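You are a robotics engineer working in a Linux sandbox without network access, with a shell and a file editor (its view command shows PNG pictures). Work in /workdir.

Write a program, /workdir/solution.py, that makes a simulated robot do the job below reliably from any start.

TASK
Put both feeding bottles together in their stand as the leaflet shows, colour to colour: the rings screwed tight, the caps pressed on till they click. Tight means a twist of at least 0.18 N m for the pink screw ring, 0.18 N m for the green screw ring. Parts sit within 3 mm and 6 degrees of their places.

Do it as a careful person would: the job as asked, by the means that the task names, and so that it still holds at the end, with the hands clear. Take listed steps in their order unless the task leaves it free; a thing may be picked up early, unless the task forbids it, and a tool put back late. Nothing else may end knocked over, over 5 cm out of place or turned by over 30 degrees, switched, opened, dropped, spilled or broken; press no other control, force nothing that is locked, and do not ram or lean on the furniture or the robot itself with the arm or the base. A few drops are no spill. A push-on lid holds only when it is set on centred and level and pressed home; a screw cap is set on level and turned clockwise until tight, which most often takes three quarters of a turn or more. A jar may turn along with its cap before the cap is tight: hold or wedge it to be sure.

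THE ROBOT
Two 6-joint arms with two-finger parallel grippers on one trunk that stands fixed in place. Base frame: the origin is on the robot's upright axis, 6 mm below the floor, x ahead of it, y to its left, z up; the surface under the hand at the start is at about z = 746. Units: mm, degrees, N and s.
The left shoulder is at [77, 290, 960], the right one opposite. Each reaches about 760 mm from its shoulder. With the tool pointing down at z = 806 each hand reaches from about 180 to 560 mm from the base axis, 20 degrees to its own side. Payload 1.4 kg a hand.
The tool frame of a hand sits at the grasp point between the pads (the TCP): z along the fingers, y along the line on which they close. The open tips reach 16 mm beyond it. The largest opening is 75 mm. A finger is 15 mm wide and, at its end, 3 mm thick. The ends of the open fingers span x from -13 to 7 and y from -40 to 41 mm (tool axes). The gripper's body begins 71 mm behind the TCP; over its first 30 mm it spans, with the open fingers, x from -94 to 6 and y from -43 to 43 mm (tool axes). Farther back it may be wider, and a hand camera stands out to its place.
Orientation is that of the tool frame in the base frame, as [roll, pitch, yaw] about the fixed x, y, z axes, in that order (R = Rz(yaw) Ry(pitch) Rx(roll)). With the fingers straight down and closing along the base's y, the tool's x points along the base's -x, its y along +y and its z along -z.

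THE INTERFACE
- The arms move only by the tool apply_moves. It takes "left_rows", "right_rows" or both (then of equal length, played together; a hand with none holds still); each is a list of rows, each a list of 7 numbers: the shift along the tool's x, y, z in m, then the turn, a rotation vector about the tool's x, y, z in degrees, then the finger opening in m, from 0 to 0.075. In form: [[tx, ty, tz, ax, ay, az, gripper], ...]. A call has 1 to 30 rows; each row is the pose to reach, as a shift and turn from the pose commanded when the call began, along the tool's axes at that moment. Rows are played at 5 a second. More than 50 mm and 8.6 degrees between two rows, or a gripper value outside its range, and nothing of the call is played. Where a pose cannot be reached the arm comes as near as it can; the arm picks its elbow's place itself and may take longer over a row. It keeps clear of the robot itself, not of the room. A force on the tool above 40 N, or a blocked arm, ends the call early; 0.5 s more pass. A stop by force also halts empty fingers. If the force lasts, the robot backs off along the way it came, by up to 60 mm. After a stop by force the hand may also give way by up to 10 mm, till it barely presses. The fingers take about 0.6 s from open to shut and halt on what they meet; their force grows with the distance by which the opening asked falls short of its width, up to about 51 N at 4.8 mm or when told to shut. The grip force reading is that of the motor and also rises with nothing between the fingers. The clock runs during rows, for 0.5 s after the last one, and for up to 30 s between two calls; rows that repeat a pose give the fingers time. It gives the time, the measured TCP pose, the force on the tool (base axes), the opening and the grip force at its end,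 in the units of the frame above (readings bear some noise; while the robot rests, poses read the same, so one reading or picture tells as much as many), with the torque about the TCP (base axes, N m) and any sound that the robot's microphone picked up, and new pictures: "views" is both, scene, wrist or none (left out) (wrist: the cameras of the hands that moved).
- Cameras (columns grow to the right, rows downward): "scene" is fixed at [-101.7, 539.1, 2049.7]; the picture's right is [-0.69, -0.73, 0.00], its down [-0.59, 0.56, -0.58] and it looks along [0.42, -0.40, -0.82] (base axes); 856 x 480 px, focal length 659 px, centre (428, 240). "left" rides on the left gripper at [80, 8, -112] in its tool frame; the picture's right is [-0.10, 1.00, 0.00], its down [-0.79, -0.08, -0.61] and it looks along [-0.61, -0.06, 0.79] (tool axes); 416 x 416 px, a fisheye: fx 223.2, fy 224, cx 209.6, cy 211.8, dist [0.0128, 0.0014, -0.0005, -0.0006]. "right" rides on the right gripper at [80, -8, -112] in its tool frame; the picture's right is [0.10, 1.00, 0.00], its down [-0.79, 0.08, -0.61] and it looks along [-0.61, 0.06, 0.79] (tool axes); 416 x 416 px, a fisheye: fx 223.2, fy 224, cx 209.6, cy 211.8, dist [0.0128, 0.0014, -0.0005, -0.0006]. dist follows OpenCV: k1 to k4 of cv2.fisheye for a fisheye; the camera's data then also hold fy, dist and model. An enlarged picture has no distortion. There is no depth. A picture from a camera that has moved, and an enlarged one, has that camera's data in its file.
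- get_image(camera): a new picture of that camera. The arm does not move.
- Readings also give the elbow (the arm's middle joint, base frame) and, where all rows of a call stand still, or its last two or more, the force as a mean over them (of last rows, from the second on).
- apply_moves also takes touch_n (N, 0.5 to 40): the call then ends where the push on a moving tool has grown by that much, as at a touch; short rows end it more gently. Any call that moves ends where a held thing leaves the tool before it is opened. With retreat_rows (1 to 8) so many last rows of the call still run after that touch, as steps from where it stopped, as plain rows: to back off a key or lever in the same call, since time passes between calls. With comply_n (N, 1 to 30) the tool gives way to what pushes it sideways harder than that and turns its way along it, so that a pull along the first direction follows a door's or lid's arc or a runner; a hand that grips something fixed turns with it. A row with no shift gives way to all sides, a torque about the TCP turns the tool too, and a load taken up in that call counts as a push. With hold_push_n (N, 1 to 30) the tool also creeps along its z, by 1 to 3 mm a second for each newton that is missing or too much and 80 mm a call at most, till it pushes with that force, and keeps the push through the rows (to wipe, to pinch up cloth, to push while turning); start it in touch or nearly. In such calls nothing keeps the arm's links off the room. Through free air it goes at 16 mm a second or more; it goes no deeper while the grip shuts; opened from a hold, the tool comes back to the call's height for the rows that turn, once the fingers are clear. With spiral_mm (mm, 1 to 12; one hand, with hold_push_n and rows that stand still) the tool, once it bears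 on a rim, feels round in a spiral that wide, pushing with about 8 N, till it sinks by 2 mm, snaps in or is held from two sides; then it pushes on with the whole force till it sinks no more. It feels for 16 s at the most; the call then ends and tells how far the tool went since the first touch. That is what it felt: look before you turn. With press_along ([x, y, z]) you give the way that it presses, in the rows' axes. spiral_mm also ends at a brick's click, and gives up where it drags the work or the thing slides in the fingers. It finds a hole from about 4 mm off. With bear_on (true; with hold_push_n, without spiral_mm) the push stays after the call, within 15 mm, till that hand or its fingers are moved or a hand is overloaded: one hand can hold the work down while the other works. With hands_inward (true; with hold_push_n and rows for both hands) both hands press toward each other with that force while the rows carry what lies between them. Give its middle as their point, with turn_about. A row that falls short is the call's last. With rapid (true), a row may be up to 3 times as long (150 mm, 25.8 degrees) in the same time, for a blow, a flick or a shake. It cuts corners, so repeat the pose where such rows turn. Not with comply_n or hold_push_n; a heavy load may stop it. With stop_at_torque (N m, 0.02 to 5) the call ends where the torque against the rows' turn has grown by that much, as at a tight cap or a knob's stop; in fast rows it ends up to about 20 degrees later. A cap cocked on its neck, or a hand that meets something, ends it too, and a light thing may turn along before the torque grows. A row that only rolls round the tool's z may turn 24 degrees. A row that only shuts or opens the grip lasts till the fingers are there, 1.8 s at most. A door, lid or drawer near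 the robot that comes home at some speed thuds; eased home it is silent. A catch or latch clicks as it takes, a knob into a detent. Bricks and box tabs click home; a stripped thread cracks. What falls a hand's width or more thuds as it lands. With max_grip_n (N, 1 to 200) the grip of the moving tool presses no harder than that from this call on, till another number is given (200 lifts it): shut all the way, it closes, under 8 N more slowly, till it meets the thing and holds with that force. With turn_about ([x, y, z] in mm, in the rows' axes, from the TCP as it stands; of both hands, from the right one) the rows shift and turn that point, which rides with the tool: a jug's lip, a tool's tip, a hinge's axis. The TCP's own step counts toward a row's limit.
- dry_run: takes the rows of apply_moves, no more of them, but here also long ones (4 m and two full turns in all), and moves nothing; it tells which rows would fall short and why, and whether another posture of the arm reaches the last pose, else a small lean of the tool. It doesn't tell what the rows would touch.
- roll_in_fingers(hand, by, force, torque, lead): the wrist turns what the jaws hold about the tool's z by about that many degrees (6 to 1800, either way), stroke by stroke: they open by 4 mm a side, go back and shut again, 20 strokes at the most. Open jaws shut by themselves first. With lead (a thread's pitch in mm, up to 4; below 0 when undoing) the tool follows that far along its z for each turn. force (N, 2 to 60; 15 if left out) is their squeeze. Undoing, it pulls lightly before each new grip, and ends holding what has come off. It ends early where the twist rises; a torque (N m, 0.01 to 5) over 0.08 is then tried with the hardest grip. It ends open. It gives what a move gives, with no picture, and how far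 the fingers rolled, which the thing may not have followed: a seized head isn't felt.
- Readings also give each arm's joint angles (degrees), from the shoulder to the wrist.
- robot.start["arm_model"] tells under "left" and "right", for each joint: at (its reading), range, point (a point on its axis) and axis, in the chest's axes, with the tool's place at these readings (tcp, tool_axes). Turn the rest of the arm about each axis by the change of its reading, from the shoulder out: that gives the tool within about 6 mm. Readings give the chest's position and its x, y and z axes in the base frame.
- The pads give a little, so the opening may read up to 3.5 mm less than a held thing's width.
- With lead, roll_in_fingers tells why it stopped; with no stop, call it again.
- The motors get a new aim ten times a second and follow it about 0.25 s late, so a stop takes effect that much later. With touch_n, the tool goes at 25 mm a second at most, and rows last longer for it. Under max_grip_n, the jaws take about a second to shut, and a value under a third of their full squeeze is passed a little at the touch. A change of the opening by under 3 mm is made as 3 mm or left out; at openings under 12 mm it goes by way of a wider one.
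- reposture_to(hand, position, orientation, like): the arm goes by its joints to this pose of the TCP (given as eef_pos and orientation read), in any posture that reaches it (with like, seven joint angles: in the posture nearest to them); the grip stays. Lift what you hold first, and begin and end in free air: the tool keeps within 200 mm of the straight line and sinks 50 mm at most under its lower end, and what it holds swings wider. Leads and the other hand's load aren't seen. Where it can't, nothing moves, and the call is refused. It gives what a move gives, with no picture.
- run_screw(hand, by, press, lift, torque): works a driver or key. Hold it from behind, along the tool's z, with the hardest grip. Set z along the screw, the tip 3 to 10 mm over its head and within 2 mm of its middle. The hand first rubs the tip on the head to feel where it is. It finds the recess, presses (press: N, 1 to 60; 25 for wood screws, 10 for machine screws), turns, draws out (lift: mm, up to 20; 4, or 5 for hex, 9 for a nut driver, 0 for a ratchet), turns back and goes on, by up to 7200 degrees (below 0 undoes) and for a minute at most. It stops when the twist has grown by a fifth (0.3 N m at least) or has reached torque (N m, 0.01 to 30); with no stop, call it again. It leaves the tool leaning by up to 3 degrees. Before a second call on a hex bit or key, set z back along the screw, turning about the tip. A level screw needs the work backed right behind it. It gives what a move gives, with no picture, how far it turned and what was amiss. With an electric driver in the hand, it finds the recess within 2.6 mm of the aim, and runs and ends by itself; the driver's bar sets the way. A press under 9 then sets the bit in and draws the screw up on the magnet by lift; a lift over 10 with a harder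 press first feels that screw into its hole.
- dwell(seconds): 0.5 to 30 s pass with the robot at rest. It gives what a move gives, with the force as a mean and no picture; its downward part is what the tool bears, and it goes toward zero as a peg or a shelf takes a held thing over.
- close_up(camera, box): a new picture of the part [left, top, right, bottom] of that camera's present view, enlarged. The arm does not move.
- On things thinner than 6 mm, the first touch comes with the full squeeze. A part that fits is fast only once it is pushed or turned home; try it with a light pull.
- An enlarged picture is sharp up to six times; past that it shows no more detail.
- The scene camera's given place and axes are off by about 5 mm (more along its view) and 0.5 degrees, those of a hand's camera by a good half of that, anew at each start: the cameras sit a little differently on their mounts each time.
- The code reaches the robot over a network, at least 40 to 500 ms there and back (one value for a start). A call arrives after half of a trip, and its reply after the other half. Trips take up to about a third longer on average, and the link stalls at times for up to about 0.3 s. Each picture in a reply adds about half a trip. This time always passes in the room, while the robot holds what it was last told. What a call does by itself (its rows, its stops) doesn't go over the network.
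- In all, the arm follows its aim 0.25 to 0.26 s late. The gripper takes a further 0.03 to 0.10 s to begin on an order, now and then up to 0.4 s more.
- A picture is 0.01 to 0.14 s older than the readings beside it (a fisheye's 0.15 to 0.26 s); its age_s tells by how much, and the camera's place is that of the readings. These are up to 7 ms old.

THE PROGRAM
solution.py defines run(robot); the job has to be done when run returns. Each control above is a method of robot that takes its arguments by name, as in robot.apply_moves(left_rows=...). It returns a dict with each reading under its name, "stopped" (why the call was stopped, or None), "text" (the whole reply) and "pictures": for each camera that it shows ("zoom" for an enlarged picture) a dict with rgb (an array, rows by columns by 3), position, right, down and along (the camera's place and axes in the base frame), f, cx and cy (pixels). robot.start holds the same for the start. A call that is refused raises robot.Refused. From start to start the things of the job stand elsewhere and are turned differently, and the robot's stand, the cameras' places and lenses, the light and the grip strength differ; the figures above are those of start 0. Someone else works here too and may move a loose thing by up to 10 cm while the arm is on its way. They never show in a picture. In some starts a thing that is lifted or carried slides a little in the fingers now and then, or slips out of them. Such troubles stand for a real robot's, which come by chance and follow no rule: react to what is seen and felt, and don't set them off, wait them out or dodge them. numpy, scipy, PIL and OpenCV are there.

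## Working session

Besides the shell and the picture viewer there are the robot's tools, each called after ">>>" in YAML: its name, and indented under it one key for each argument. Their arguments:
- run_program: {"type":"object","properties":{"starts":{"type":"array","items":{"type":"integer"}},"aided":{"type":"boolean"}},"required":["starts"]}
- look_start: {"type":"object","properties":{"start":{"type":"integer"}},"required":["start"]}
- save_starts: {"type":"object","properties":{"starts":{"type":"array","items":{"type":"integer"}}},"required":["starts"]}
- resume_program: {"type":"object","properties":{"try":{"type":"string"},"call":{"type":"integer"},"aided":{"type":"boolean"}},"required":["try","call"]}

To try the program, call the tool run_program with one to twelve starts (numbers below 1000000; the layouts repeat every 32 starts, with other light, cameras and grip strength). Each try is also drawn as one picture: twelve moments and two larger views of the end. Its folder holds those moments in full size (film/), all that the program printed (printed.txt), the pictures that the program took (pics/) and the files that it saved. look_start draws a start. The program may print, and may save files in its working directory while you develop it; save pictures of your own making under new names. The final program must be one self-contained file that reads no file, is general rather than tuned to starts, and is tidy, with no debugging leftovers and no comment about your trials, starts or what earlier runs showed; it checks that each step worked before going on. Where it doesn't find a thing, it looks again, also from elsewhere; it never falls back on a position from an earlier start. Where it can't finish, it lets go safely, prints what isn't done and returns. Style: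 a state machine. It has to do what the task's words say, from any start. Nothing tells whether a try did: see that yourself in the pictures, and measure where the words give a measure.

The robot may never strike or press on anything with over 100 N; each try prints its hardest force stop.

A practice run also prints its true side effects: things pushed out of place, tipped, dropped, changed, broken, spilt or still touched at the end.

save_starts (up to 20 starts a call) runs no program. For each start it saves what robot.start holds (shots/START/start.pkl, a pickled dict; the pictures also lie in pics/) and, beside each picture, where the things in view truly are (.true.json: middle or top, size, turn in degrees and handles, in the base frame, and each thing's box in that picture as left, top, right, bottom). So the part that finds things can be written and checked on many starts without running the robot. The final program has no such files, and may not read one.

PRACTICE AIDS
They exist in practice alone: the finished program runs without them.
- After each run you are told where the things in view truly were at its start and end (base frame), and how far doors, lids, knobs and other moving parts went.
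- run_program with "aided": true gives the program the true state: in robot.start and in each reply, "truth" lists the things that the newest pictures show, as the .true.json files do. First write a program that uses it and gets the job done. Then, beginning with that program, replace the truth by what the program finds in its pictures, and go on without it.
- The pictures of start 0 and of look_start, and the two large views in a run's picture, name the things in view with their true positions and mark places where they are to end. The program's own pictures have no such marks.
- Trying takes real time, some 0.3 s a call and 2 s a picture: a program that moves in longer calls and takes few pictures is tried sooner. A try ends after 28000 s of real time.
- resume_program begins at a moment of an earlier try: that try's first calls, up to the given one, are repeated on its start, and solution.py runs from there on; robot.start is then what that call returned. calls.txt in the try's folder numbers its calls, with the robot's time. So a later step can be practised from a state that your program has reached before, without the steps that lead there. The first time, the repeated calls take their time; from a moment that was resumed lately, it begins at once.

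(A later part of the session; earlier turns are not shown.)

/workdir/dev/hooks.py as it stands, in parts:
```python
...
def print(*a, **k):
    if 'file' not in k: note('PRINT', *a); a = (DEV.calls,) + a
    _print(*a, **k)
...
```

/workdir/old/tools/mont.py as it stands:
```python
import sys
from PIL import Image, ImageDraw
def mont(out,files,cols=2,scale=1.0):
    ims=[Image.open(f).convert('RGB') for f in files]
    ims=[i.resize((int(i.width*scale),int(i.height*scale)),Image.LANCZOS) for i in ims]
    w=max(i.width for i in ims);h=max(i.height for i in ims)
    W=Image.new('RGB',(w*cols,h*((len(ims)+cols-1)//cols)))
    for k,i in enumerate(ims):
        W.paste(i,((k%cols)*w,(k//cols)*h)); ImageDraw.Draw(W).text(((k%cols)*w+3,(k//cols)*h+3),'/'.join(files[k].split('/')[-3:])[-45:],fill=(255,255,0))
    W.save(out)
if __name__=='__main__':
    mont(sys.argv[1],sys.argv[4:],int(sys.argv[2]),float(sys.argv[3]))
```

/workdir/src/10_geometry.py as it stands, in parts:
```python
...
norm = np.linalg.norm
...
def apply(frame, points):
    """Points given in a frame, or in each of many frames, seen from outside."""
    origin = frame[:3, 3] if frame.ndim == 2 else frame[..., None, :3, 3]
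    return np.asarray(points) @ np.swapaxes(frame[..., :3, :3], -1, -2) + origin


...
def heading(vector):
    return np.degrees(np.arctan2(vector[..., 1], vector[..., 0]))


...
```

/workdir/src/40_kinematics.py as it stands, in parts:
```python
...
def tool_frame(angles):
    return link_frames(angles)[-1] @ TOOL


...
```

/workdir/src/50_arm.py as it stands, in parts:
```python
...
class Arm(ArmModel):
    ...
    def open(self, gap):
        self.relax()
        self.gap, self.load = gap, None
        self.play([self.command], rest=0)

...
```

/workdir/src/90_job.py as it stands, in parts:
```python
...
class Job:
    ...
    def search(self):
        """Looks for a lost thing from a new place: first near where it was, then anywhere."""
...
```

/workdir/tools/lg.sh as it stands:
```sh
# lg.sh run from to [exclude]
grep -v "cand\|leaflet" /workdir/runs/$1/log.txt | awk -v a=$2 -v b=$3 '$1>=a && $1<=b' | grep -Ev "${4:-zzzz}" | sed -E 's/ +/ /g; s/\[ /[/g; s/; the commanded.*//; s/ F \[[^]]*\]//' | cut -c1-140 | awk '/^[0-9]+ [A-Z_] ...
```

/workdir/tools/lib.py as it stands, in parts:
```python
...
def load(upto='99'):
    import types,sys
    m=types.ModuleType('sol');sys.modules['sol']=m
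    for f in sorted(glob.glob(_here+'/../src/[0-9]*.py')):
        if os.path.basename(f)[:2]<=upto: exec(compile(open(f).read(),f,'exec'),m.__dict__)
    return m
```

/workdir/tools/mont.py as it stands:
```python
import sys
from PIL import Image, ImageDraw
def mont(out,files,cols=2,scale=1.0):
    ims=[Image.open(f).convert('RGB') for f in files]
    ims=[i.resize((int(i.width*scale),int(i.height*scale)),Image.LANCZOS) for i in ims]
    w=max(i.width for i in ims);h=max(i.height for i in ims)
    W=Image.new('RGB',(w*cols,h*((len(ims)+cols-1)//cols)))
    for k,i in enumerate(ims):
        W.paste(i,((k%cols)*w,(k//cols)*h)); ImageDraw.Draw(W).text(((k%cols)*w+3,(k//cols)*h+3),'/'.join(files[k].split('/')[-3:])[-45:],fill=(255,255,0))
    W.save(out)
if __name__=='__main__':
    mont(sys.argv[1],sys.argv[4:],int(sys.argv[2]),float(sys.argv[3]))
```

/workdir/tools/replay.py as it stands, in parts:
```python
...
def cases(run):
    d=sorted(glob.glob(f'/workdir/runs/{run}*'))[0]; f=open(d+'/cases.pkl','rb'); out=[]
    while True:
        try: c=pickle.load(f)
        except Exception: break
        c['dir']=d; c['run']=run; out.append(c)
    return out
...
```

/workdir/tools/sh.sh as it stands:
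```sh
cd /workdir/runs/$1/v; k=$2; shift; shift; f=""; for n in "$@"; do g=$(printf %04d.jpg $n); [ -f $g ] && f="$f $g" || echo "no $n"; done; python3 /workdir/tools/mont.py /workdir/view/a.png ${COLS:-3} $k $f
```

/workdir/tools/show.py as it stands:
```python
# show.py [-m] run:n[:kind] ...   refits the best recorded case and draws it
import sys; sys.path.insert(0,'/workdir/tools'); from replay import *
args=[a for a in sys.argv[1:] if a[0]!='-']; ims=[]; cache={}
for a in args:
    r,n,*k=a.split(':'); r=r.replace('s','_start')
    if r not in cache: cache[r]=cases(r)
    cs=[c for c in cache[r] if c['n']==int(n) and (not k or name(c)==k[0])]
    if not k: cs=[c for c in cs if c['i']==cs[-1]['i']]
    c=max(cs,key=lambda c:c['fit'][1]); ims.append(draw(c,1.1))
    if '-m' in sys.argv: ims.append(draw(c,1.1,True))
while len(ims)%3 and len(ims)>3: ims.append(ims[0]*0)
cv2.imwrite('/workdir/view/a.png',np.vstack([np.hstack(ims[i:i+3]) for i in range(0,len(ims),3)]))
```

View /workdir/view/a.png

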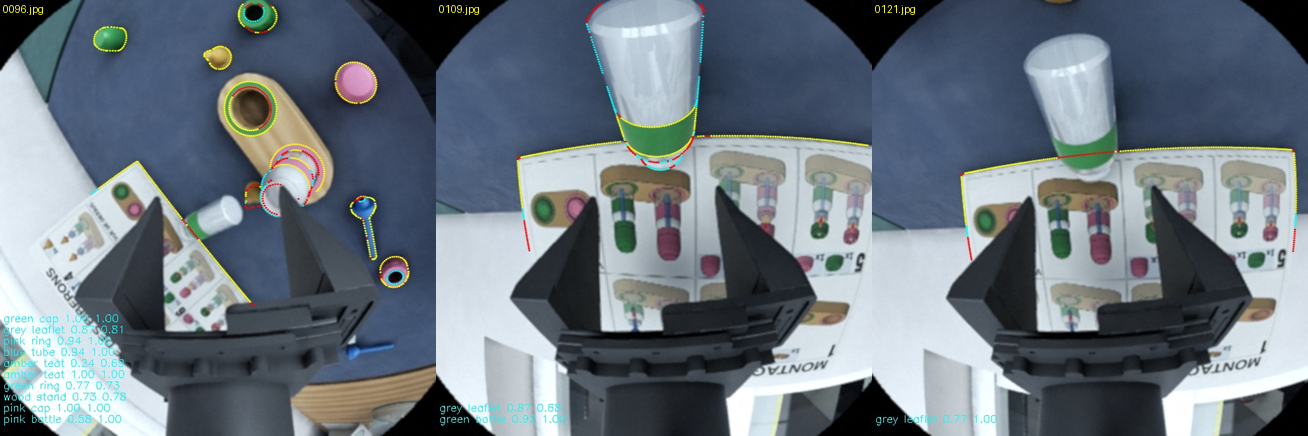

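```bash
cd /workdir && cat > tools/mv.py <<'E'
import sys,pickle,numpy as np
np.set_printoptions(suppress=True,precision=1,linewidth=200)
def moves(run):
    f=open(f'/workdir/runs/{run}/moves.pkl','rb'); out=[]
    while True:
        try: out.append(pickle.load(f))
        except Exception: return out
if __name__=='__main__':
  for m in moves(sys.argv[1]):
    if m['n'] in map(int,sys.argv[2:]): print(m['n'],m['why'][:2],'r0',m['r0'],'r1',m['r1'],'lead',m['c1']-m['r1'],len(m['commands']),round(m['t1']-m['t0'],1))
E
python3 tools/mv.py 032_start11 92 94 104 110 120; grep -h " line" runs/03[02]_*/log.txt | python3 -c "
import sys,re,numpy as np
E=np.array([[float(x) for x in re.search(r'\[(.*?)\]',l).group(1).split()] for l in sys.stdin]); n=np.linalg.norm(E[:,:3],axis=1); print(len(n),np.percentile(n,[50,90,99]),(n>8).sum())"; for d in runs/03[02]_*; do grep " line" $d/log.txt | python3 -c "
import sys,re,numpy as np
for l in sys.stdin:
    e=[float(x) for x in re.search(r'\[(.*?)\]',l).group(1).split()]
    if np.linalg.norm(e[:3])>9: print('$d'[5:].replace('_start','s'),l.split()[0],np.int32(e[:3]).tolist(),end='; ')"; done
```

```text
92 ['follow', 'line'] r0 [-14.3  72.7 -64.3 -45.5   5.4  21.5] r1 [-14.2  75.2 -56.3 -55.6   5.3  21.5] lead [ 0.1  1.8  0.8 -1.6  0.8  1. ] 5 2.4
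94 ['follow', 'line'] r0 [-14.2  75.2 -56.3 -55.6   5.3  21.5] r1 [-13.9  77.  -68.9 -41.2   5.4  21.5] lead [ 0.1  2.3 -2.1  2.1  0.5  0.9] 5 2.4
104 ['follow', 'line'] r0 [-14.1  74.1 -54.1 -57.1   4.6  22.3] r1 [-14.   72.7 -62.7 -47.    4.1  21.9] lead [ 0.1  3.  -4.9  3.7 -0.9 -0.7] 5 2.4
110 ['follow', 'line'] r0 [-13.9  71.8 -62.9 -46.7   4.9  22. ] r1 [-14.   74.7 -53.9 -56.8   4.6  21.9] lead [-0.5  1.4  0.5 -1.6 -0.2  0.7] 6 2.6
120 ['follow', 'line'] r0 [-13.9  74.3 -65.6 -44.4   4.8  21.5] r1 [-13.8  73.2 -70.6 -34.8   4.8  21.5] lead [ 0.1 -1.  -0.4  2.  -0.1 -0.2] 4 2.0
1501 [ 1.97484177  4.57493169 15.01266132] 53
030s10 438 [-2, 0, -9]; 030s10 497 [-4, -1, -14]; 030s9 348 [-2, 0, -9]; 030s9 429 [0, 0, -9]; 030s9 468 [0, -1, -17]; 030s9 479 [-2, -1, -17]; 032s0 142 [3, 1, 10]; 032s0 143 [3, -8, 8]; 032s0 179 [-26, -1, -41]; 032s0 367 [-19, -4, -30]; 032s0 388 [-14, -4, -32]; 032s11 94 [-11, 3, -24]; 032s11 120 [-17, 4, -19]; 032s11 143 [10, -3, 16]; 032s11 156 [8, -1, 11]; 032s11 163 [6, 0, 8]; 032s11 165 [7, 0, 10]; 032s11 181 [6, -2, 9]; 032s14 249 [-2, -1, -8]; 032s16 125 [3, 2, 9]; 032s17 300 [-20, 0, -22]; 032s17 566 [3, -1, 9]; 032s17 589 [-1, 2, -8]; 032s2 114 [4, 6, 6]; 032s2 131 [3, 5, 6]; 032s24 118 [1, 2, 15]; 032s24 127 [1, 2, 15]; 032s24 136 [2, 0, 15]; 032s24 145 [1, 1, 14]; 032s24 154 [2, -1, 15]; 032s24 165 [1, 0, 13]; 032s24 179 [0, 2, 14]; 032s24 188 [1, 0, 14]; 032s24 197 [1, 0, 13]; 032s24 206 [2, -1, 14]; 032s24 217 [1, 0, 13]; 032s24 226 [0, 1, 13]; 032s24 235 [0, -1, 13]; 032s24 244 [2, 2, 13]; 032s24 253 [3, 0, 13]; 032s24 365 [4, 3, 10]; 032s24 679 [5, -5, 21]; 032s25 237 [1, -3, 8]; 032s25 238 [4, -3, 7]; 
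```

```bash
cd /workdir && export OMP_NUM_THREADS=1 OPENBLAS_NUM_THREADS=1; bash tools/lg.sh 032_start24 104 128 '!!|miss' | grep -A22 PICK; grep "pink ring" runs/032_start21/log.txt | head -8 | sed -E 's/ +/ /g'; python3 tools/show.py 032s24:119:tube 032s21:221:bottle 032s21:$(grep "FOUND pink ring" runs/032_start21/log.txt | head -1 | cut -d' ' -f1):ring
```

```text
12 cand pink ring 180 0.81 0.57 0.94
12 FOUND pink ring 180
12 saw l pink ring 0.81 0.94 s7 [254.6 330.5 744.4] err [-4.4 0.5 0.4] tilt 180/0
126 saw l pink ring 0.98 0.66 s10 [258.8 330.7 743.5] err [-0.2 0.7 -0.5] tilt 180/0
206 saw l pink ring 0.79 1.00 s5 [258.8 330.1 743.2] err [-0.2 0.1 -0.8] tilt 180/0
243 pink ring loose [258.8 330.2 742.8] err [-0.2 0.2 -1.2] tilt 180/0
```

View /workdir/view/a.png

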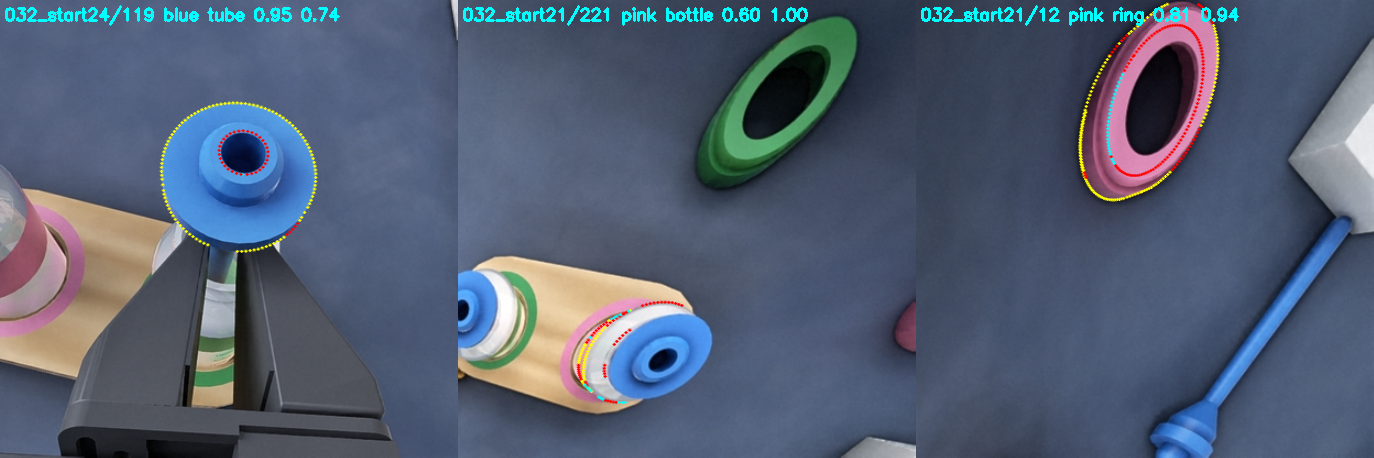

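```bash
cd /workdir && export OMP_NUM_THREADS=1 OPENBLAS_NUM_THREADS=1; cat > /tmp/t.py <<'E'
import sys; sys.path.insert(0,'/workdir/tools'); from replay import *; from mv import moves
for run in ('032_start0','032_start2'):
    last=None; ev=[]
    for c in cases(run)[:900]:
        for i in (5,6):
            P,s=c['things'][i]
            if P is not None and P[0,3]>650 and s=='loose':
                v=np.r_[S.apply(P,101*S.Z)[:2],P[:2,3],S.heading(P[:3,2])]
                if last is None or S.norm(v-last)>6: ev.append((c['n'],'head/tip/heading',v.round())); last=v
    for m in moves(run):
        if m['why'][:3]==['follow','line','roll']: ev.append((m['n'],'move',(S.tool_frame(m['r1'])-S.tool_frame(m['r0']))[:3,3].round(),m['r1'].round()))
    for e in sorted(ev,key=lambda e:e[0]): print(*e)
    print('leaflet',c['things'][0][0][:3,3],S.heading(c['things'][0][0][:3,0]))
E
python3 /tmp/t.py; awk '$1>=128' runs/032_start16/log.txt | grep "cand\|find_at" | head; ls runs/032_start16/v | grep jpg | tail -16 | tr '\n' ' '; COLS=4 bash tools/sh.sh 032_start16 0.6 $(ls runs/032_start16/v | grep jpg | tail -14 | head -8 | sed 's/.jpg//; s/^0*//')
```

```text
4 head/tip/heading [ 783.  256.  813.  352. -107.]
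140 head/tip/heading [ 788.  254.  817.  349. -107.]
142 move [  5.  -1. -52.] [ -3.  90. -61. -97.   5.  95.]
143 move [-35.  26.   3.] [   0.   76.  -31. -112.    2.   94.]
149 head/tip/heading [ 757.  272.  807.  359. -119.]
149 head/tip/heading [ 762.  271.  811.  359. -119.]
151 move [ -2.  -5. -50.] [  6.  97. -74. -87. -32.  76.]
152 move [-24.  41.   7.] [  10.   81.  -45. -100.  -35.   73.]
158 head/tip/heading [ 753.  294.  813.  373. -127.]
160 move [  1.  -2. -57.] [  9.  89. -59. -93. -38.  71.]
161 move [-26.  49.   4.] [ 15.  82. -45. -97. -44.  68.]
167 head/tip/heading [ 726.  335.  810.  389. -147.]
167 head/tip/heading [ 733.  334.  817.  390. -147.]
leaflet [ 715.8 -128.9  745.2] -3.5258021530386032
4 head/tip/heading [714. 321. 761. 233. 118.]
17 head/tip/heading [715. 312. 760. 222. 116.]
17 head/tip/heading [717. 308. 761. 218. 116.]
102 move [  2.  -3. -58.] [  11.   82.  -42. -101.  -33.   74.]
103 move [-23. -30.   2.] [   8.   74.  -25. -112.  -31.   76.]
111 head/tip/heading [719. 298. 763. 208. 117.]
113 move [  3.   1. -57.] [   9.   84.  -44. -103.  -33.   75.]
114 move [-20. -25.   2.] [   7.   77.  -28. -113.  -31.   77.]
120 head/tip/heading [728. 300. 766. 207. 113.]
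122 move [  3.  -2. -54.] [  10.   81.  -39. -104.  -31.   76.]
123 move [-20. -25.   2.] [   8.   74.  -24. -113.  -29.   77.]
129 head/tip/heading [720. 291. 764. 201. 116.]
130 move [  1.   3. -56.] [ 10.  83. -46. -94. -38.  70.]
131 move [-14. -17.   2.] [   9.   77.  -33. -103.  -36.   71.]
137 head/tip/heading [714. 286. 760. 197. 117.]
138 move [  3.   5. -57.] [  11.   82.  -40. -102.  -40.   71.]
139 move [-19. -24.   2.] [   9.   76.  -26. -112.  -38.   73.]
leaflet [ 689.2 -122.1  744.1] -11.516146019659969
0113.jpg 0117.jpg 0120.jpg 0132.jpg 0135.jpg 0139.jpg 0141.jpg 0144.jpg 0147.jpg 0149.jpg 0151.jpg 0153.jpg 0156.jpg 0158.jpg 0161.jpg 0164.jpg 
```

View /workdir/view/a.png

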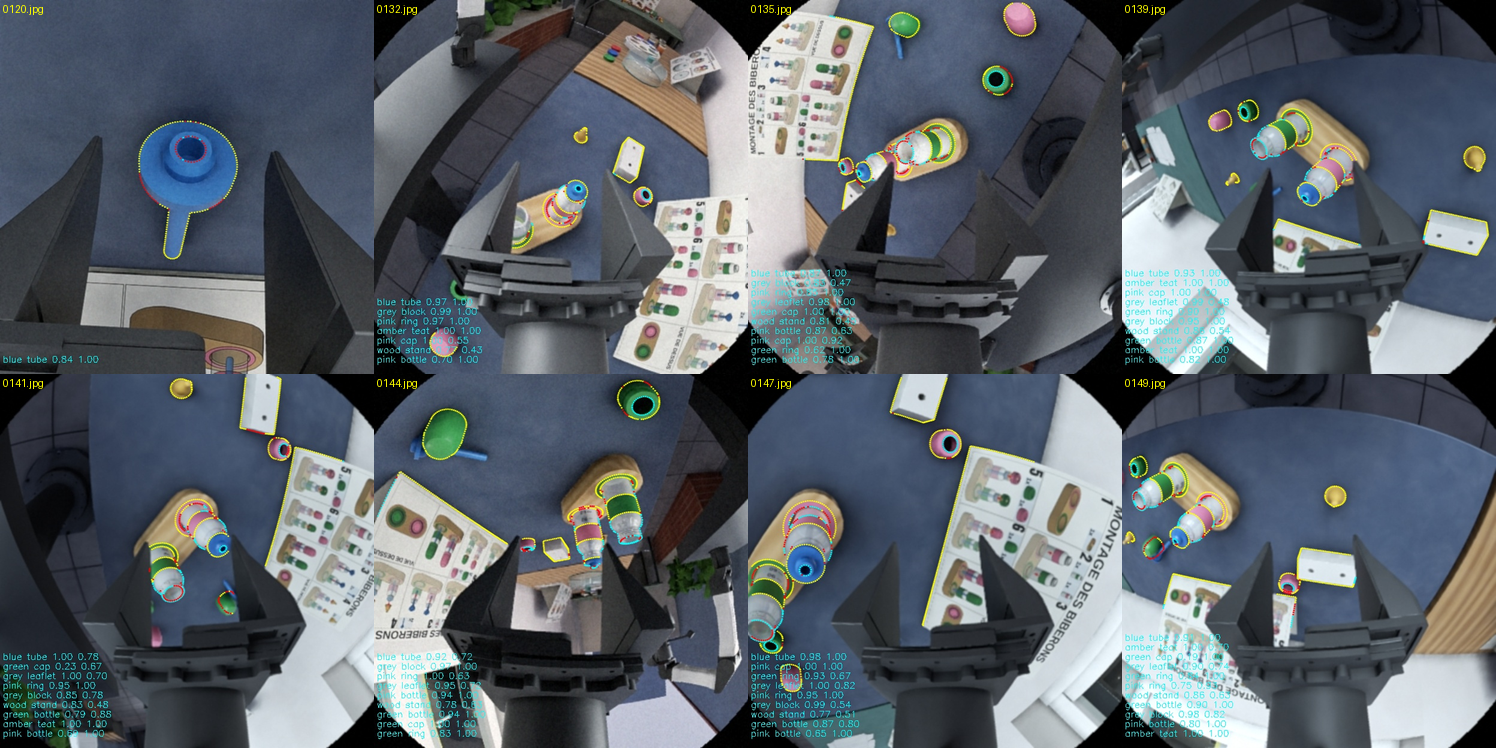

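```bash
cd /workdir && wc -l src/*.py && cat src/40*.py src/70*.py
```

```text
   122 src/10_geometry.py
   210 src/20_shapes.py
   261 src/30_vision.py
   160 src/40_kinematics.py
   179 src/50_arm.py
    34 src/55_parts.py
   260 src/60_world.py
   271 src/70_eyes.py
   292 src/80_planner.py
   420 src/90_job.py
  2209 total
# ---------------------------------------------------------------- the build of an arm

SIDES = {"left": 1, "right": -1}
JOINT_AXES = np.array([Z, Y, Y, Y, X, Z])
JOINT_PLACES = shift(np.array([(0, 0, 0), (20, 0, 0), (0, 0, 264), (245, 0, 60), (0, 0, -74), (0, 0, 0)]))
TOOL = spin(Y, 180) @ shift((44, 0, 166.3))
LOWEST = np.array([-140, -84, -71, -172, -85, -116])
HIGHEST = np.array([140, 115, 82, -4, 85, 116])
LINK_MASSES = ((1, 1.4, (0, 0, 132)), (2, 1.0, (122, 0, 30)), (3, 0.45, (0, 0, 0)), (4, 0.4, (0, 0, 0)), (5, 0.8, (-9, 0, -56)))
WIDE_OPEN, FINGERTIP = 75.0, 16
PAD = np.array([-1.0, 0, 7])
SHELF = box((-90, 170), (-440, 440), (790, 858))

# Balls (x, y, z, radius) that fill a finger from its inner face, the rest of the hand, and links of the arm.
FINGER_BALLS = np.array([(x, r, z, r + slack) for x, z, r, slack in (
    (-4, 14, 2, 0), (5, 10.5, 2, 0), (-10, 8, 2, 0), (-2, 5, 2.5, 0), (4.5, 2, 2.5, 0), (-16, -1, 3, 0), (-6, -3, 3, 0),
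    (3.5, -8, 3.5, 0), (-24, -10, 3.5, 0), (-11, -12, 4, 0), (2, -19, 5, 1), (-34, -22, 6, 1), (-17, -23, 6, 1),
    (0, -32, 8, 1), (-48, -34, 9, 1), (-24, -36, 9, 1), (-4, -50, 12, 2), (-28, -52, 12, 2), (-50, -52, 12, 2),
    (-68, -49, 12, 2), (-85, -54, 12, 2))])
CAMERA_BALLS = np.vstack([[0, 0, 0, 15], np.c_[apply(spin(Y, -37.6), box(*[(-11, 11)] * 3).corners), np.full(8, 5)]]) + [85, 8, -119, 0]
HAND_BALLS = np.vstack([
    [(x, y, -81, 24) for x in (-12, -44, -76) for y in (-26, 0, 26)],
    [(x, y, z, 11) for x in (1, -86) for y in (-39, 39) for z in (-68, -93)],
    [(-44, 0, z, 35) for z in (-115, -145, -175)],
    [(x, 4, -116, 10) for x in (0, 20, 40, 60)],
    CAMERA_BALLS])
LINK_BALLS = {1: np.array([(0, 0, z, 52) for z in (0, 66, 132, 198, 264)]),
              2: np.array([(x, 0, 60, 46) for x in (0, 50, 100, 150, 200, 245)]),
              3: np.array([(30, 0, -35, 40), (46, 0, -88, 38)])}


def link_frames(angles):
    """The frames after each joint, from the shoulder, for one set of joint angles or many."""
    turns = (place @ spin(axis, angle) for place, axis, angle in zip(JOINT_PLACES, JOINT_AXES, np.moveaxis(angles, -1, 0)))
    return list(itertools.accumulate(turns, np.matmul))


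def tool_frame(angles):
    return link_frames(angles)[-1] @ TOOL


def joint_angles(tools):
    """The joint angles for tool poses. Beyond its reach, the elbow comes out straight and so past its limit."""
    wrist = tools @ inverse(TOOL)
    bearing = heading(wrist[..., :3, 3])
    wrist = spin(Z, -bearing) @ wrist
    pitch = np.arctan2(wrist[..., 0, 2], wrist[..., 2, 2])
    out, up = wrist[..., 0, 3] - 20 + 74 * np.sin(pitch), wrist[..., 2, 3] + 74 * np.cos(pitch)
    upper, fore = 264, np.hypot(245, 60)
    bend = np.arccos(np.clip((out ** 2 + up ** 2 - upper ** 2 - fore ** 2) / (2 * upper * fore), -1, 1))
    shoulder = np.arctan2(out, up) - np.arctan2(fore * np.sin(bend), upper + fore * np.cos(bend))
    elbow = bend - np.arctan2(245, 60)
    lean, roll = np.arcsin(np.clip(-wrist[..., 1, 2], -1, 1)), np.arctan2(wrist[..., 1, 0], wrist[..., 1, 1])
    return np.degrees(np.stack([np.radians(bearing), shoulder, elbow, pitch - shoulder - elbow, lean, roll], axis=-1))


def jacobian(angles):
    """The step of the tool for one degree of each joint."""
    frames = np.array(link_frames(angles))
    axes = np.einsum("jab,jb->ja", frames[:, :3, :3], JOINT_AXES)
    return np.c_[np.radians(np.cross(axes, (frames[-1] @ TOOL)[:3, 3] - frames[:, :3, 3])), axes].T


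def joint_torques(angles, wrench):
    """The joint torques (N m) with which the tool exerts a force and a torque."""
    return jacobian(angles).T @ np.r_[np.degrees(wrench[:3]) / 1000, wrench[3:]]


def weight_torques(angles):
    """The torque of the arm's own weight on each joint (N m)."""
    frames = np.array(link_frames(angles))
    axes = np.einsum("jab,jb->ja", frames[:, :3, :3], JOINT_AXES)
    return sum((np.arange(6) <= link) * np.cross(axes, apply(frames[link], place) - frames[:, :3, 3])[:, 2] * -0.00981 * mass
               for link, mass, place in LINK_MASSES)


def hand_balls(side, opening):
    finger = FINGER_BALLS + [0, opening / 2, 0, 0]
    return np.vstack([finger, finger * [1, -1, 1, 1], HAND_BALLS * [1, side, 1, 1]])


class ArmModel:
    """Where an arm and its camera truly are. Its errors are learnt from the pictures."""
    OFFSETS, SAG, PLAY, MOUNT, BASE = (slice(6 * i, 6 * i + 6) for i in range(5))
    BACKLASH = np.array([0.15, 0.08, 0.01, 0.05, 0.11, 0.08])
    PLAY_SIZE = np.array([0.06, 0.07, 0.07, 0.14, 0.14, 0.12])
    # In this posture the readings give the tool's true position, whatever the joints' errors are.
    ZEROED = np.array([-3.3, 29.5, -22.1, -7.4, 0, -1.7])

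    def __init__(self, name):
        self.name, self.side = name, SIDES[name]
        self.shoulder = shift((60, 300 * self.side, 960))
        self.zeroed = self.ZEROED * [self.side, 1, 1, 1, 1, self.side]
        self.zeroed_torques = weight_torques(self.zeroed)
        self.errors = np.r_[0, 0, -0.6, 1.5, 0, 0, 0, 0.05, 0.12, 0.55, 1.0, 0, np.zeros(12),
                            -0.6, 0.5 * self.side, 0.2, 0.2 * self.side, 0.15 * self.side - 0.65, 0]
        self.readings, self.torques, self.ways = self.zeroed, self.zeroed_torques, np.zeros(6)
        self.opening = WIDE_OPEN
        self.load, self.hold = None, np.eye(4)
        self.nudge(0)

    def first_doubt(self):
        doubt = doubt_of((0.5, 0.6, 0.8, 3.5, 1.8, 2.5), (0, 0.03, 0.1, 0.25, 0.45, 0), self.PLAY_SIZE,
                         (2.2, 2.2, 2.2, 0.25, 0.25, 0.25), (0.8, 0.8, 1.0, 0.15, 0.15, 0))
        view = np.array([-0.61, 0, 0.79, 0, 0, 0])
        doubt[self.MOUNT, self.MOUNT] += 25 * np.outer(view, view)
        return doubt

    def _true(self, errors):
        """The true frame of the shoulder, and the true joint angles, with these errors."""
        base = nudged(self.shoulder, errors[self.BASE] * [0, 0, 0, 1, 1, 1])
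        zeroed = self.zeroed + errors[self.OFFSETS] + errors[self.SAG] * self.zeroed_torques
        base[:3, 3] += errors[self.BASE][:3] + (self.shoulder @ tool_frame(self.zeroed) - base @ tool_frame(zeroed))[:3, 3]
        return base, (self.readings + errors[self.OFFSETS] + errors[self.SAG] * self.torques + errors[self.PLAY]
                      - self.BACKLASH * self.ways)

    def nudge(self, step):
        self.errors = self.errors + step
        self.base, self.angles = self._true(self.errors)
        self.tool = self.base @ tool_frame(self.angles)
        if self.load:
            self.load.move(self.tool @ self.hold)

    def camera(self, mount, change=0):
        """The true pose of a camera that is said to sit at mount on the tool."""
        base, angles = self._true(self.errors + change)
        return base @ tool_frame(angles) @ nudged(mount, (self.errors + change)[self.MOUNT])

    def camera_slopes(self, mount):
        """The step of the camera for each of the errors."""
        camera = self.camera(mount)
        return np.array([step_between(camera, self.camera(mount, change)) for change in 0.01 * np.eye(len(self.errors))]).T / 0.01

    def angles_for(self, tools):
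        return joint_angles(inverse(self.base) @ tools)

    def readings_for(self, angles):
        readings = angles - self.errors[self.OFFSETS] - self.errors[self.PLAY] + self.BACKLASH * self.ways
        return readings - self.errors[self.SAG] * weight_torques(readings)

    def leeway(self, angles):
        """How far each joint is from its limits, both truly and as it is read."""
        offsets = self.errors[self.OFFSETS]
        return np.minimum(angles - np.maximum(offsets, 0) - LOWEST, HIGHEST - angles + np.minimum(offsets, 0))

    def balls(self, angles, opening):
        """Centres and radii of balls that fill the arm."""
        frames = link_frames(angles)
        groups = [(frames[-1] @ TOOL, hand_balls(self.side, opening))] + [(frames[i], balls) for i, balls in LINK_BALLS.items()]
        return (np.concatenate([apply(self.base @ frame, balls[:, :3]) for frame, balls in groups], axis=-2),
                np.concatenate([balls[:, 3] for _, balls in groups]))

    @staticmethod
    def own_gap(centres, radii):
        """The room between the camera and the long links of its arm, given the arm's balls."""
        count = len(hand_balls(1, 0))
        camera, links = count - len(CAMERA_BALLS), slice(count, -len(LINK_BALLS[3]))
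        return (norm(centres[:, links] - centres[:, [camera]], axis=2) - radii[links]).min(axis=1) - 35


# ---------------------------------------------------------------- looking

class View(Picture):
    """A picture from a hand's camera, placed by what is known of its arm."""

    def __init__(self, shot, arm, table_tint):
        axes = Rotation.from_matrix(np.c_[shot["right"], shot["down"], shot["along"]]).as_matrix()
        self.arm, self.mount = arm, inverse(arm.shoulder @ tool_frame(arm.readings)) @ pose(axes, shot["position"])
        super().__init__(shot, arm.camera(self.mount), table_tint)

    @property
    def eye(self):
        return self.place[:3, 3]

    @cached_property
    def _slopes(self):
        return self.arm.camera_slopes(self.mount)

    def slopes_at(self, point):
        """How something seen at a point moves with the arm's errors."""
        return lever(point - self.eye) @ self._slopes

    def refresh(self):
        self.place = self.arm.camera(self.mount)


class Eyes:
    """Takes pictures, and keeps the world's things and the arms' errors in line with them."""
    NEAR = 330

    def __init__(self, body, world):
        self.body, self.world = body, world
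        self.lenses = {arm: View(body.robot.start["pictures"][arm.name], arm, None) for arm in body.arms}
        self.postures = {arm: arm.readings for arm in body.arms}

    def _view(self, arm, shot):
        kept, fresh = np.ones(len(arm.errors)), np.zeros(len(arm.errors))
        kept[arm.PLAY] = np.exp(-norm(arm.readings - self.postures[arm]) / 30)
        fresh[arm.PLAY] = arm.PLAY_SIZE * np.sqrt(1 - kept[arm.PLAY] ** 2)
        self.world.belief.loosen(arm, doubt_of(fresh), kept)
        arm.nudge((kept - 1) * arm.errors)
        self.postures[arm] = arm.readings
        return View(shot, arm, self.lenses[arm].table_tint)

    def wide(self, arm):
        view = self._view(arm, self.body.call("get_image", camera=arm.name)["pictures"][arm.name])
        if view.table_tint is None:
            spots = np.array(list(itertools.product(range(380, 580, 15), range(-350, 351, 20), [self.world.table.height])))
            pixels = view.project(spots[~self.world.hidden(view.eye, spots)])
            view.table_tint = self.lenses[arm].table_tint = commonest_tint(view.rgb, pixels[view.shows(pixels)])
        return view

    def close(self, arm, points, margin=15):
        """An enlarged picture of some points, with a margin round them."""
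        lens = self.lenses[arm]
        lens.refresh()
        size = lens.rgb.shape[0]
        pixels = np.clip(lens.project(points), 0, size)
        scale = lens.scale(points.mean(axis=0))
        half = int(np.clip(max(np.ptp(pixels, axis=0).max() / 2 + margin * scale, 70 * scale), size / 12, size / 3))
        middle = np.clip((pixels.min(axis=0) + pixels.max(axis=0)) / 2, half, size - half).astype(int)
        reply = self.body.call("close_up", camera=arm.name, box=np.r_[middle - half, middle + half].tolist())
        return self._view(arm, reply["pictures"]["zoom"])

    def look_at(self, arm, thing, support=None):
        """An enlarged picture of a thing and of what is near it of its support."""
        points = apply(thing.pose, thing.shape.corners)
        if support:
            more = apply(support.pose, support.shape.corners)
            points = np.vstack([points, more[norm(more - thing.pose[:3, 3], axis=1) < 90]])
        return self.close(arm, points)

    def fit(self, view, thing, guess, doubt, shape=None):
        backdrop = np.zeros(view.rgb.shape[:2], np.uint8)
        for other in self.world.parts:
            if other is not thing and other.colour == thing.colour and other.state != LOST:
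                backdrop |= view.cover(apply(other.pose, other.shape.painted))
        fingers = hand_balls(1, view.arm.opening)[:2 * len(FINGER_BALLS)]

        def blends(points):
            mirrored = (cdist(points, apply(view.arm.tool, fingers[:, :3])) - fingers[:, 3]).min(axis=1) < 5
            return mirrored | (sample(backdrop, view.project(points)) > 0)

        if thing.kind == "tube" and self.world.in_a_bottle(apply(guess, 70 * Z)):
            shape = SHAPES["tube's head"]
        return fit_shape(view, shape or thing.shape, thing.colour, guess, doubt,
                         lambda points: self.world.hidden(view.eye, points, [thing]), blends)

    def measure(self, view, thing, slack=1):
        """Fits a thing near where it is believed to be."""
        doubt = self.world.belief.doubt_about({**thing.slopes, view.arm: -view.slopes_at(thing.pose[:3, 3])})
        carry = lever(thing.pose[:3, 3] - thing.middle)
        return self.fit(view, thing, thing.pose, doubt + slack ** 2 * carry @ carry.T)

    @staticmethod
    def _trust(view, thing, fit):
        """The weight of a fit, allowing for the flaws of the shapes."""
        middle = apply(fit.pose, thing.shape.middle)
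        depth, carry = np.r_[0.007 * (middle - view.eye), 0, 0, 0], lever(fit.pose[:3, 3] - middle)
        flaws = (doubt_of(0.25, 0.25, 0.25, 1, 1, 1) + np.outer(depth, depth)) * (60 if thing.colour == "grey" else 9 if thing.carrier else 1)
        flaws[:3, :3] += np.eye(3) * (0.3 / view.scale(middle)) ** 2
        return np.linalg.solve(np.eye(6) + fit.weight @ carry @ flaws @ carry.T, fit.weight)

    def learn(self, view, thing, fit):
        """Corrects the thing and the arm by a fit."""
        slopes = {**thing.slopes, view.arm: -view.slopes_at(fit.pose[:3, 3])}
        self.world.belief.correct(slopes, step_between(thing.pose, fit.pose), self._trust(view, thing, fit))
        view.refresh()

    def confirm(self, view, thing):
        """Learns from a thing if the picture shows it where it is believed to be. False where it is missing there."""
        fit, close = self.measure(view, thing), view.fisheye is None
        if close and not fit.good:
            self.world.stir(thing.carrier or thing)
            fit = max(fit, self.measure(view, thing, slack=2), key=lambda one: one.merit)
        if fit.good and (close or fit.seen > 0.4):
            self.learn(view, thing, fit)
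        steady = thing.carrier or thing is self.world.stand
        return fit.good or fit.seen < 0.4 or (close and fit.support > 0.35 and bool(steady or fit.filled > 0.9))

    def review(self, arm):
        """Checks the things in view against a new picture, and looks in it for those that are lost."""
        view = self.wide(arm)
        loose = sorted((t for t in self.world.things if t.state == LOOSE), key=lambda t: norm(t.middle - view.eye))
        tops = [t.riders[-1] for t in loose if t.riders]
        missing = [t for t in loose + tops if not self.confirm(view, t) and t is not self.world.leaflet]
        for thing in missing:
            near = norm(thing.middle - view.eye) < self.NEAR
            if near and (thing.carrier or thing).state == LOOSE and not self.confirm(self.look_at(arm, thing), thing):
                thing.become(LOST)
        view.refresh()
        self.search(view)
        return view

    def find_at(self, view, thing, frame):
        """Looks for a thing about at a pose, however it is propped up there. Tells whether it is found."""
        pivot = thing.part.holds[0] * Z if thing.kind in PARTS else thing.shape.middle
        carry = lever(frame[:3, 3] - apply(frame, pivot))
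        fits = [self.fit(view, thing, frame, carry @ doubt_of(*[spread] * 3, *[1.5 * spread] * 3) @ carry.T) for spread in (2, 6)]
        fit = max(fits, key=lambda one: one.merit + 0.05 * (one is fits[0]))
        if fit.good:
            self.world.put(thing, fit.pose)
            self.learn(view, thing, fit)
        return fit.good

    def find_in_hand(self, view):
        """Measures how the load sits between the fingers. Tells whether it is found."""
        arm, thing = view.arm, view.arm.load
        pad = apply(arm.tool, PAD)

        def doubt_at(frame, *deviations):
            carry = lever(frame[:3, 3] - pad) @ np.kron(np.eye(2), arm.tool[:3, :3])
            return carry @ doubt_of(*deviations) @ carry.T

        def fits(spread, swung):
            guess = about(pad, swung * arm.tool[:3, 1]) @ thing.pose
            doubt = spread ** 2 * doubt_at(guess, 2, 1, 2, 1.5, 3, 1.5)
            return [self.fit(view, thing, guess, doubt, Squashed(thing.shape, share)) for share in thing.part.squashes]

        fit = max(fits(0.7, 0), key=lambda one: one.merit)
        for swung in (0, 25, -25, 50, -50):
            if fit.support < (0.72 if swung else 0.9):
                fit = max([fit, *fits(3, swung)], key=lambda one: one.merit + 0.06 * (one is fit))
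        if fit.good:
            miss, weight = step_between(thing.pose, fit.pose), self._trust(view, thing, fit)
            doubt = doubt_at(thing.pose, 0.7, 1.2, 0.7, 1, 2, 1)
            doubt *= max(1, surprise_of(miss, weight, doubt) / 8) ** 2
            arm.hold = inverse(arm.tool) @ nudged(thing.pose, np.linalg.solve(np.linalg.inv(doubt) + weight, weight @ miss))
            arm.nudge(0)
        return fit.good

    def search(self, view):
        for colour in ("wood", "pink", "green", "blue", "amber", "grey"):
            for blob in self._blobs(view, colour):
                lost = {t.kind: t for t in self.world.things if t.state == LOST and t.colour == colour and t.kind != "leaflet"}
                self._identify(view, blob, lost.values())
        if self.world.leaflet.state == LOST:
            self._find_leaflet(view)
        for thing in [self.world.stand, *self.world.parts]:
            if thing.state == LOST and thing.pose is not None:
                self._find_again(view, thing)

    def _find_again(self, view, thing):
        """Looks for a lost part where it was, and where it belongs."""
        for frame in [thing.seat_on(support) for support in self.world.places_for(thing)] + [thing.pose]:
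            if self.fit(view, thing, frame, doubt_of(4, 4, 4, 4, 4, 4)).support > 0.45:
                found = self.find_at(self.close(view.arm, apply(frame, thing.shape.corners)), thing, frame)
                view.refresh()
                if found:
                    return self.world.note_seated()

    def _blobs(self, view, colour):
        """Patches of a lost thing's colour that no known thing explains and that lie on the table, the largest first."""
        world = self.world
        if not any(thing.state == LOST and thing.colour == colour for thing in world.things):
            return
        share = view.colour("wood") / 2 + view.colour("amber") if colour in ("wood", "amber") else view.colour(colour)
        mask = np.uint8(share > 0.5)
        for thing in world.things:
            if thing.state != LOST and thing is not world.leaflet:
                mask[cv2.dilate(view.cover(apply(thing.pose, thing.shape.pieces)), np.ones((3, 3), np.uint8)) > 0] = 0
        _, labels, stats, centres = cv2.connectedComponentsWithStats(mask, connectivity=4)
        for label in 1 + np.argsort(-stats[1:, cv2.CC_STAT_AREA]):
            spot = view.on_level(centres[label], world.table.height + 30)
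            area = stats[label, cv2.CC_STAT_AREA] / view.scale(spot) ** 2
            if 350 < area < 40000 and 100 < spot[0] < 950 and abs(spot[1]) < 800:
                blob = np.uint8(labels == label)
                around = cv2.dilate(blob, np.ones((3, 3), np.uint8), iterations=int(15 * view.scale(spot)) + 2) > blob
                if view.colour("table")[around].mean() > 0.2:
                    yield cv2.drawContours(blob, cv2.findContours(blob, cv2.RETR_EXTERNAL, cv2.CHAIN_APPROX_SIMPLE)[0], -1, 1, -1)

    def _lay_over(self, view, blob, shape, tilt, bearing):
        """How well a resting shape can cover a blob, and its pose when it does."""
        def centre_of(mask):
            moments = cv2.moments(mask, True)
            return np.array([moments["m10"], moments["m01"]]) / max(moments["m00"], 1)

        frame = shift(self.world.table.height * Z) @ resting(shape, tilt, bearing)
        paint = apply(frame, shape.painted.mean(axis=(0, 1)))
        spot = view.on_level(centre_of(blob), paint[2])
        frame = shift(spot - paint) @ frame
        frame = shift(spot - view.on_level(centre_of(view.cover(apply(frame, shape.painted))), paint[2])) @ frame
        cover = view.cover(apply(frame, shape.painted))
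        return cv2.countNonZero(cover & blob) / cv2.countNonZero(cover | blob), frame

    def _fit_new(self, view, thing, tilt, guess):
        """Fits a thing of which only the direction from the camera is known, and that it rests on the table."""
        middle = apply(guess, thing.shape.middle)
        turning = 10 if tilt % 180 or thing not in self.world.parts else 1
        doubt = self.world.belief.doubt_about({self.world.table: World.RISE, view.arm: -view.slopes_at(middle)})
        weight = np.linalg.inv(doubt + doubt_of(200, 200, 2, 1.5, 1.5, turning))
        ray = unit(middle - view.eye)
        weight[:3, :3] += (np.eye(3) - np.outer(ray, ray)) / (2 + thing.shape.size / 10) ** 2
        carry = lever(guess[:3, 3] - middle)
        return self.fit(view, thing, guess, carry @ np.linalg.inv(weight) @ carry.T)

    def _identify(self, view, blob, things):
        """Finds out which of the things a blob is, if any, and how it rests."""
        guesses = []
        for thing in things:
            for tilt in thing.shape.rests:
                bearings = range(0, 360, 15) if tilt % 180 or thing not in self.world.parts else [0]
                laid = sorted((self._lay_over(view, blob, thing.shape, tilt, bearing) for bearing in bearings), key=lambda one: -one[0])
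                guesses += [(overlap, thing, tilt, frame) for overlap, frame in laid[:4]]
        least = max([0.55] + [guess[0] for guess in guesses]) - 0.22
        rough = [(self._fit_new(view, thing, tilt, frame), thing, tilt) for overlap, thing, tilt, frame in guesses if overlap > least]
        rough = sorted((one for one in rough if one[0].merit > 0.55 and one[0].seen > 0.55), key=lambda one: -one[0].merit)
        if rough:
            fit, thing, _ = rough[0]
            close = self.close(view.arm, apply(fit.pose, thing.shape.corners), 25)
            fit, thing, tilt = max(((self._fit_new(close, thing, tilt, fit.pose), thing, tilt) for fit, thing, tilt in rough),
                                   key=lambda one: one[0].merit + 0.04 * (one[2] == 0))
            if fit.support > 0.72 and fit.seen > 0.55:
                self.world.lay(thing, fit.pose, tilt)
                self.learn(close, thing, fit)
                view.refresh()

    def _find_leaflet(self, view):
        """Finds the leaflet by its lower edges; it faces the robot from behind the parts."""
        leaflet = self.world.leaflet
        edges = leaflet.shape.outline(view.eye, leaflet.colour, 20)
        x, y, bearing = np.mgrid[480:800:8, -450:451:12, -21:22:3].reshape(3, -1)
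        frames = shift(np.c_[x, y, np.full(len(x), self.world.table.height)]) @ spin(Z, bearing)
        inside, outside = (np.array_split(view.project(apply(frames, edges.points + way * edges.outward)), 4) for way in (-14, 14))
        scores = [(sample(view.colour("grey"), a) * sample(view.colour("table"), b) * view.shows(a)).sum(axis=1) for a, b in zip(inside, outside)]
        fit = self.fit(view, leaflet, frames[np.argmax(np.concatenate(scores))], doubt_of(8, 8, 2, 1, 1, 2))
        if fit.support > 0.7 and fit.seen > 0.55 and fit.weight[1, 1] > 0.5:
            self.world.lay(leaflet, fit.pose, 0)
            self.learn(view, leaflet, fit)
```

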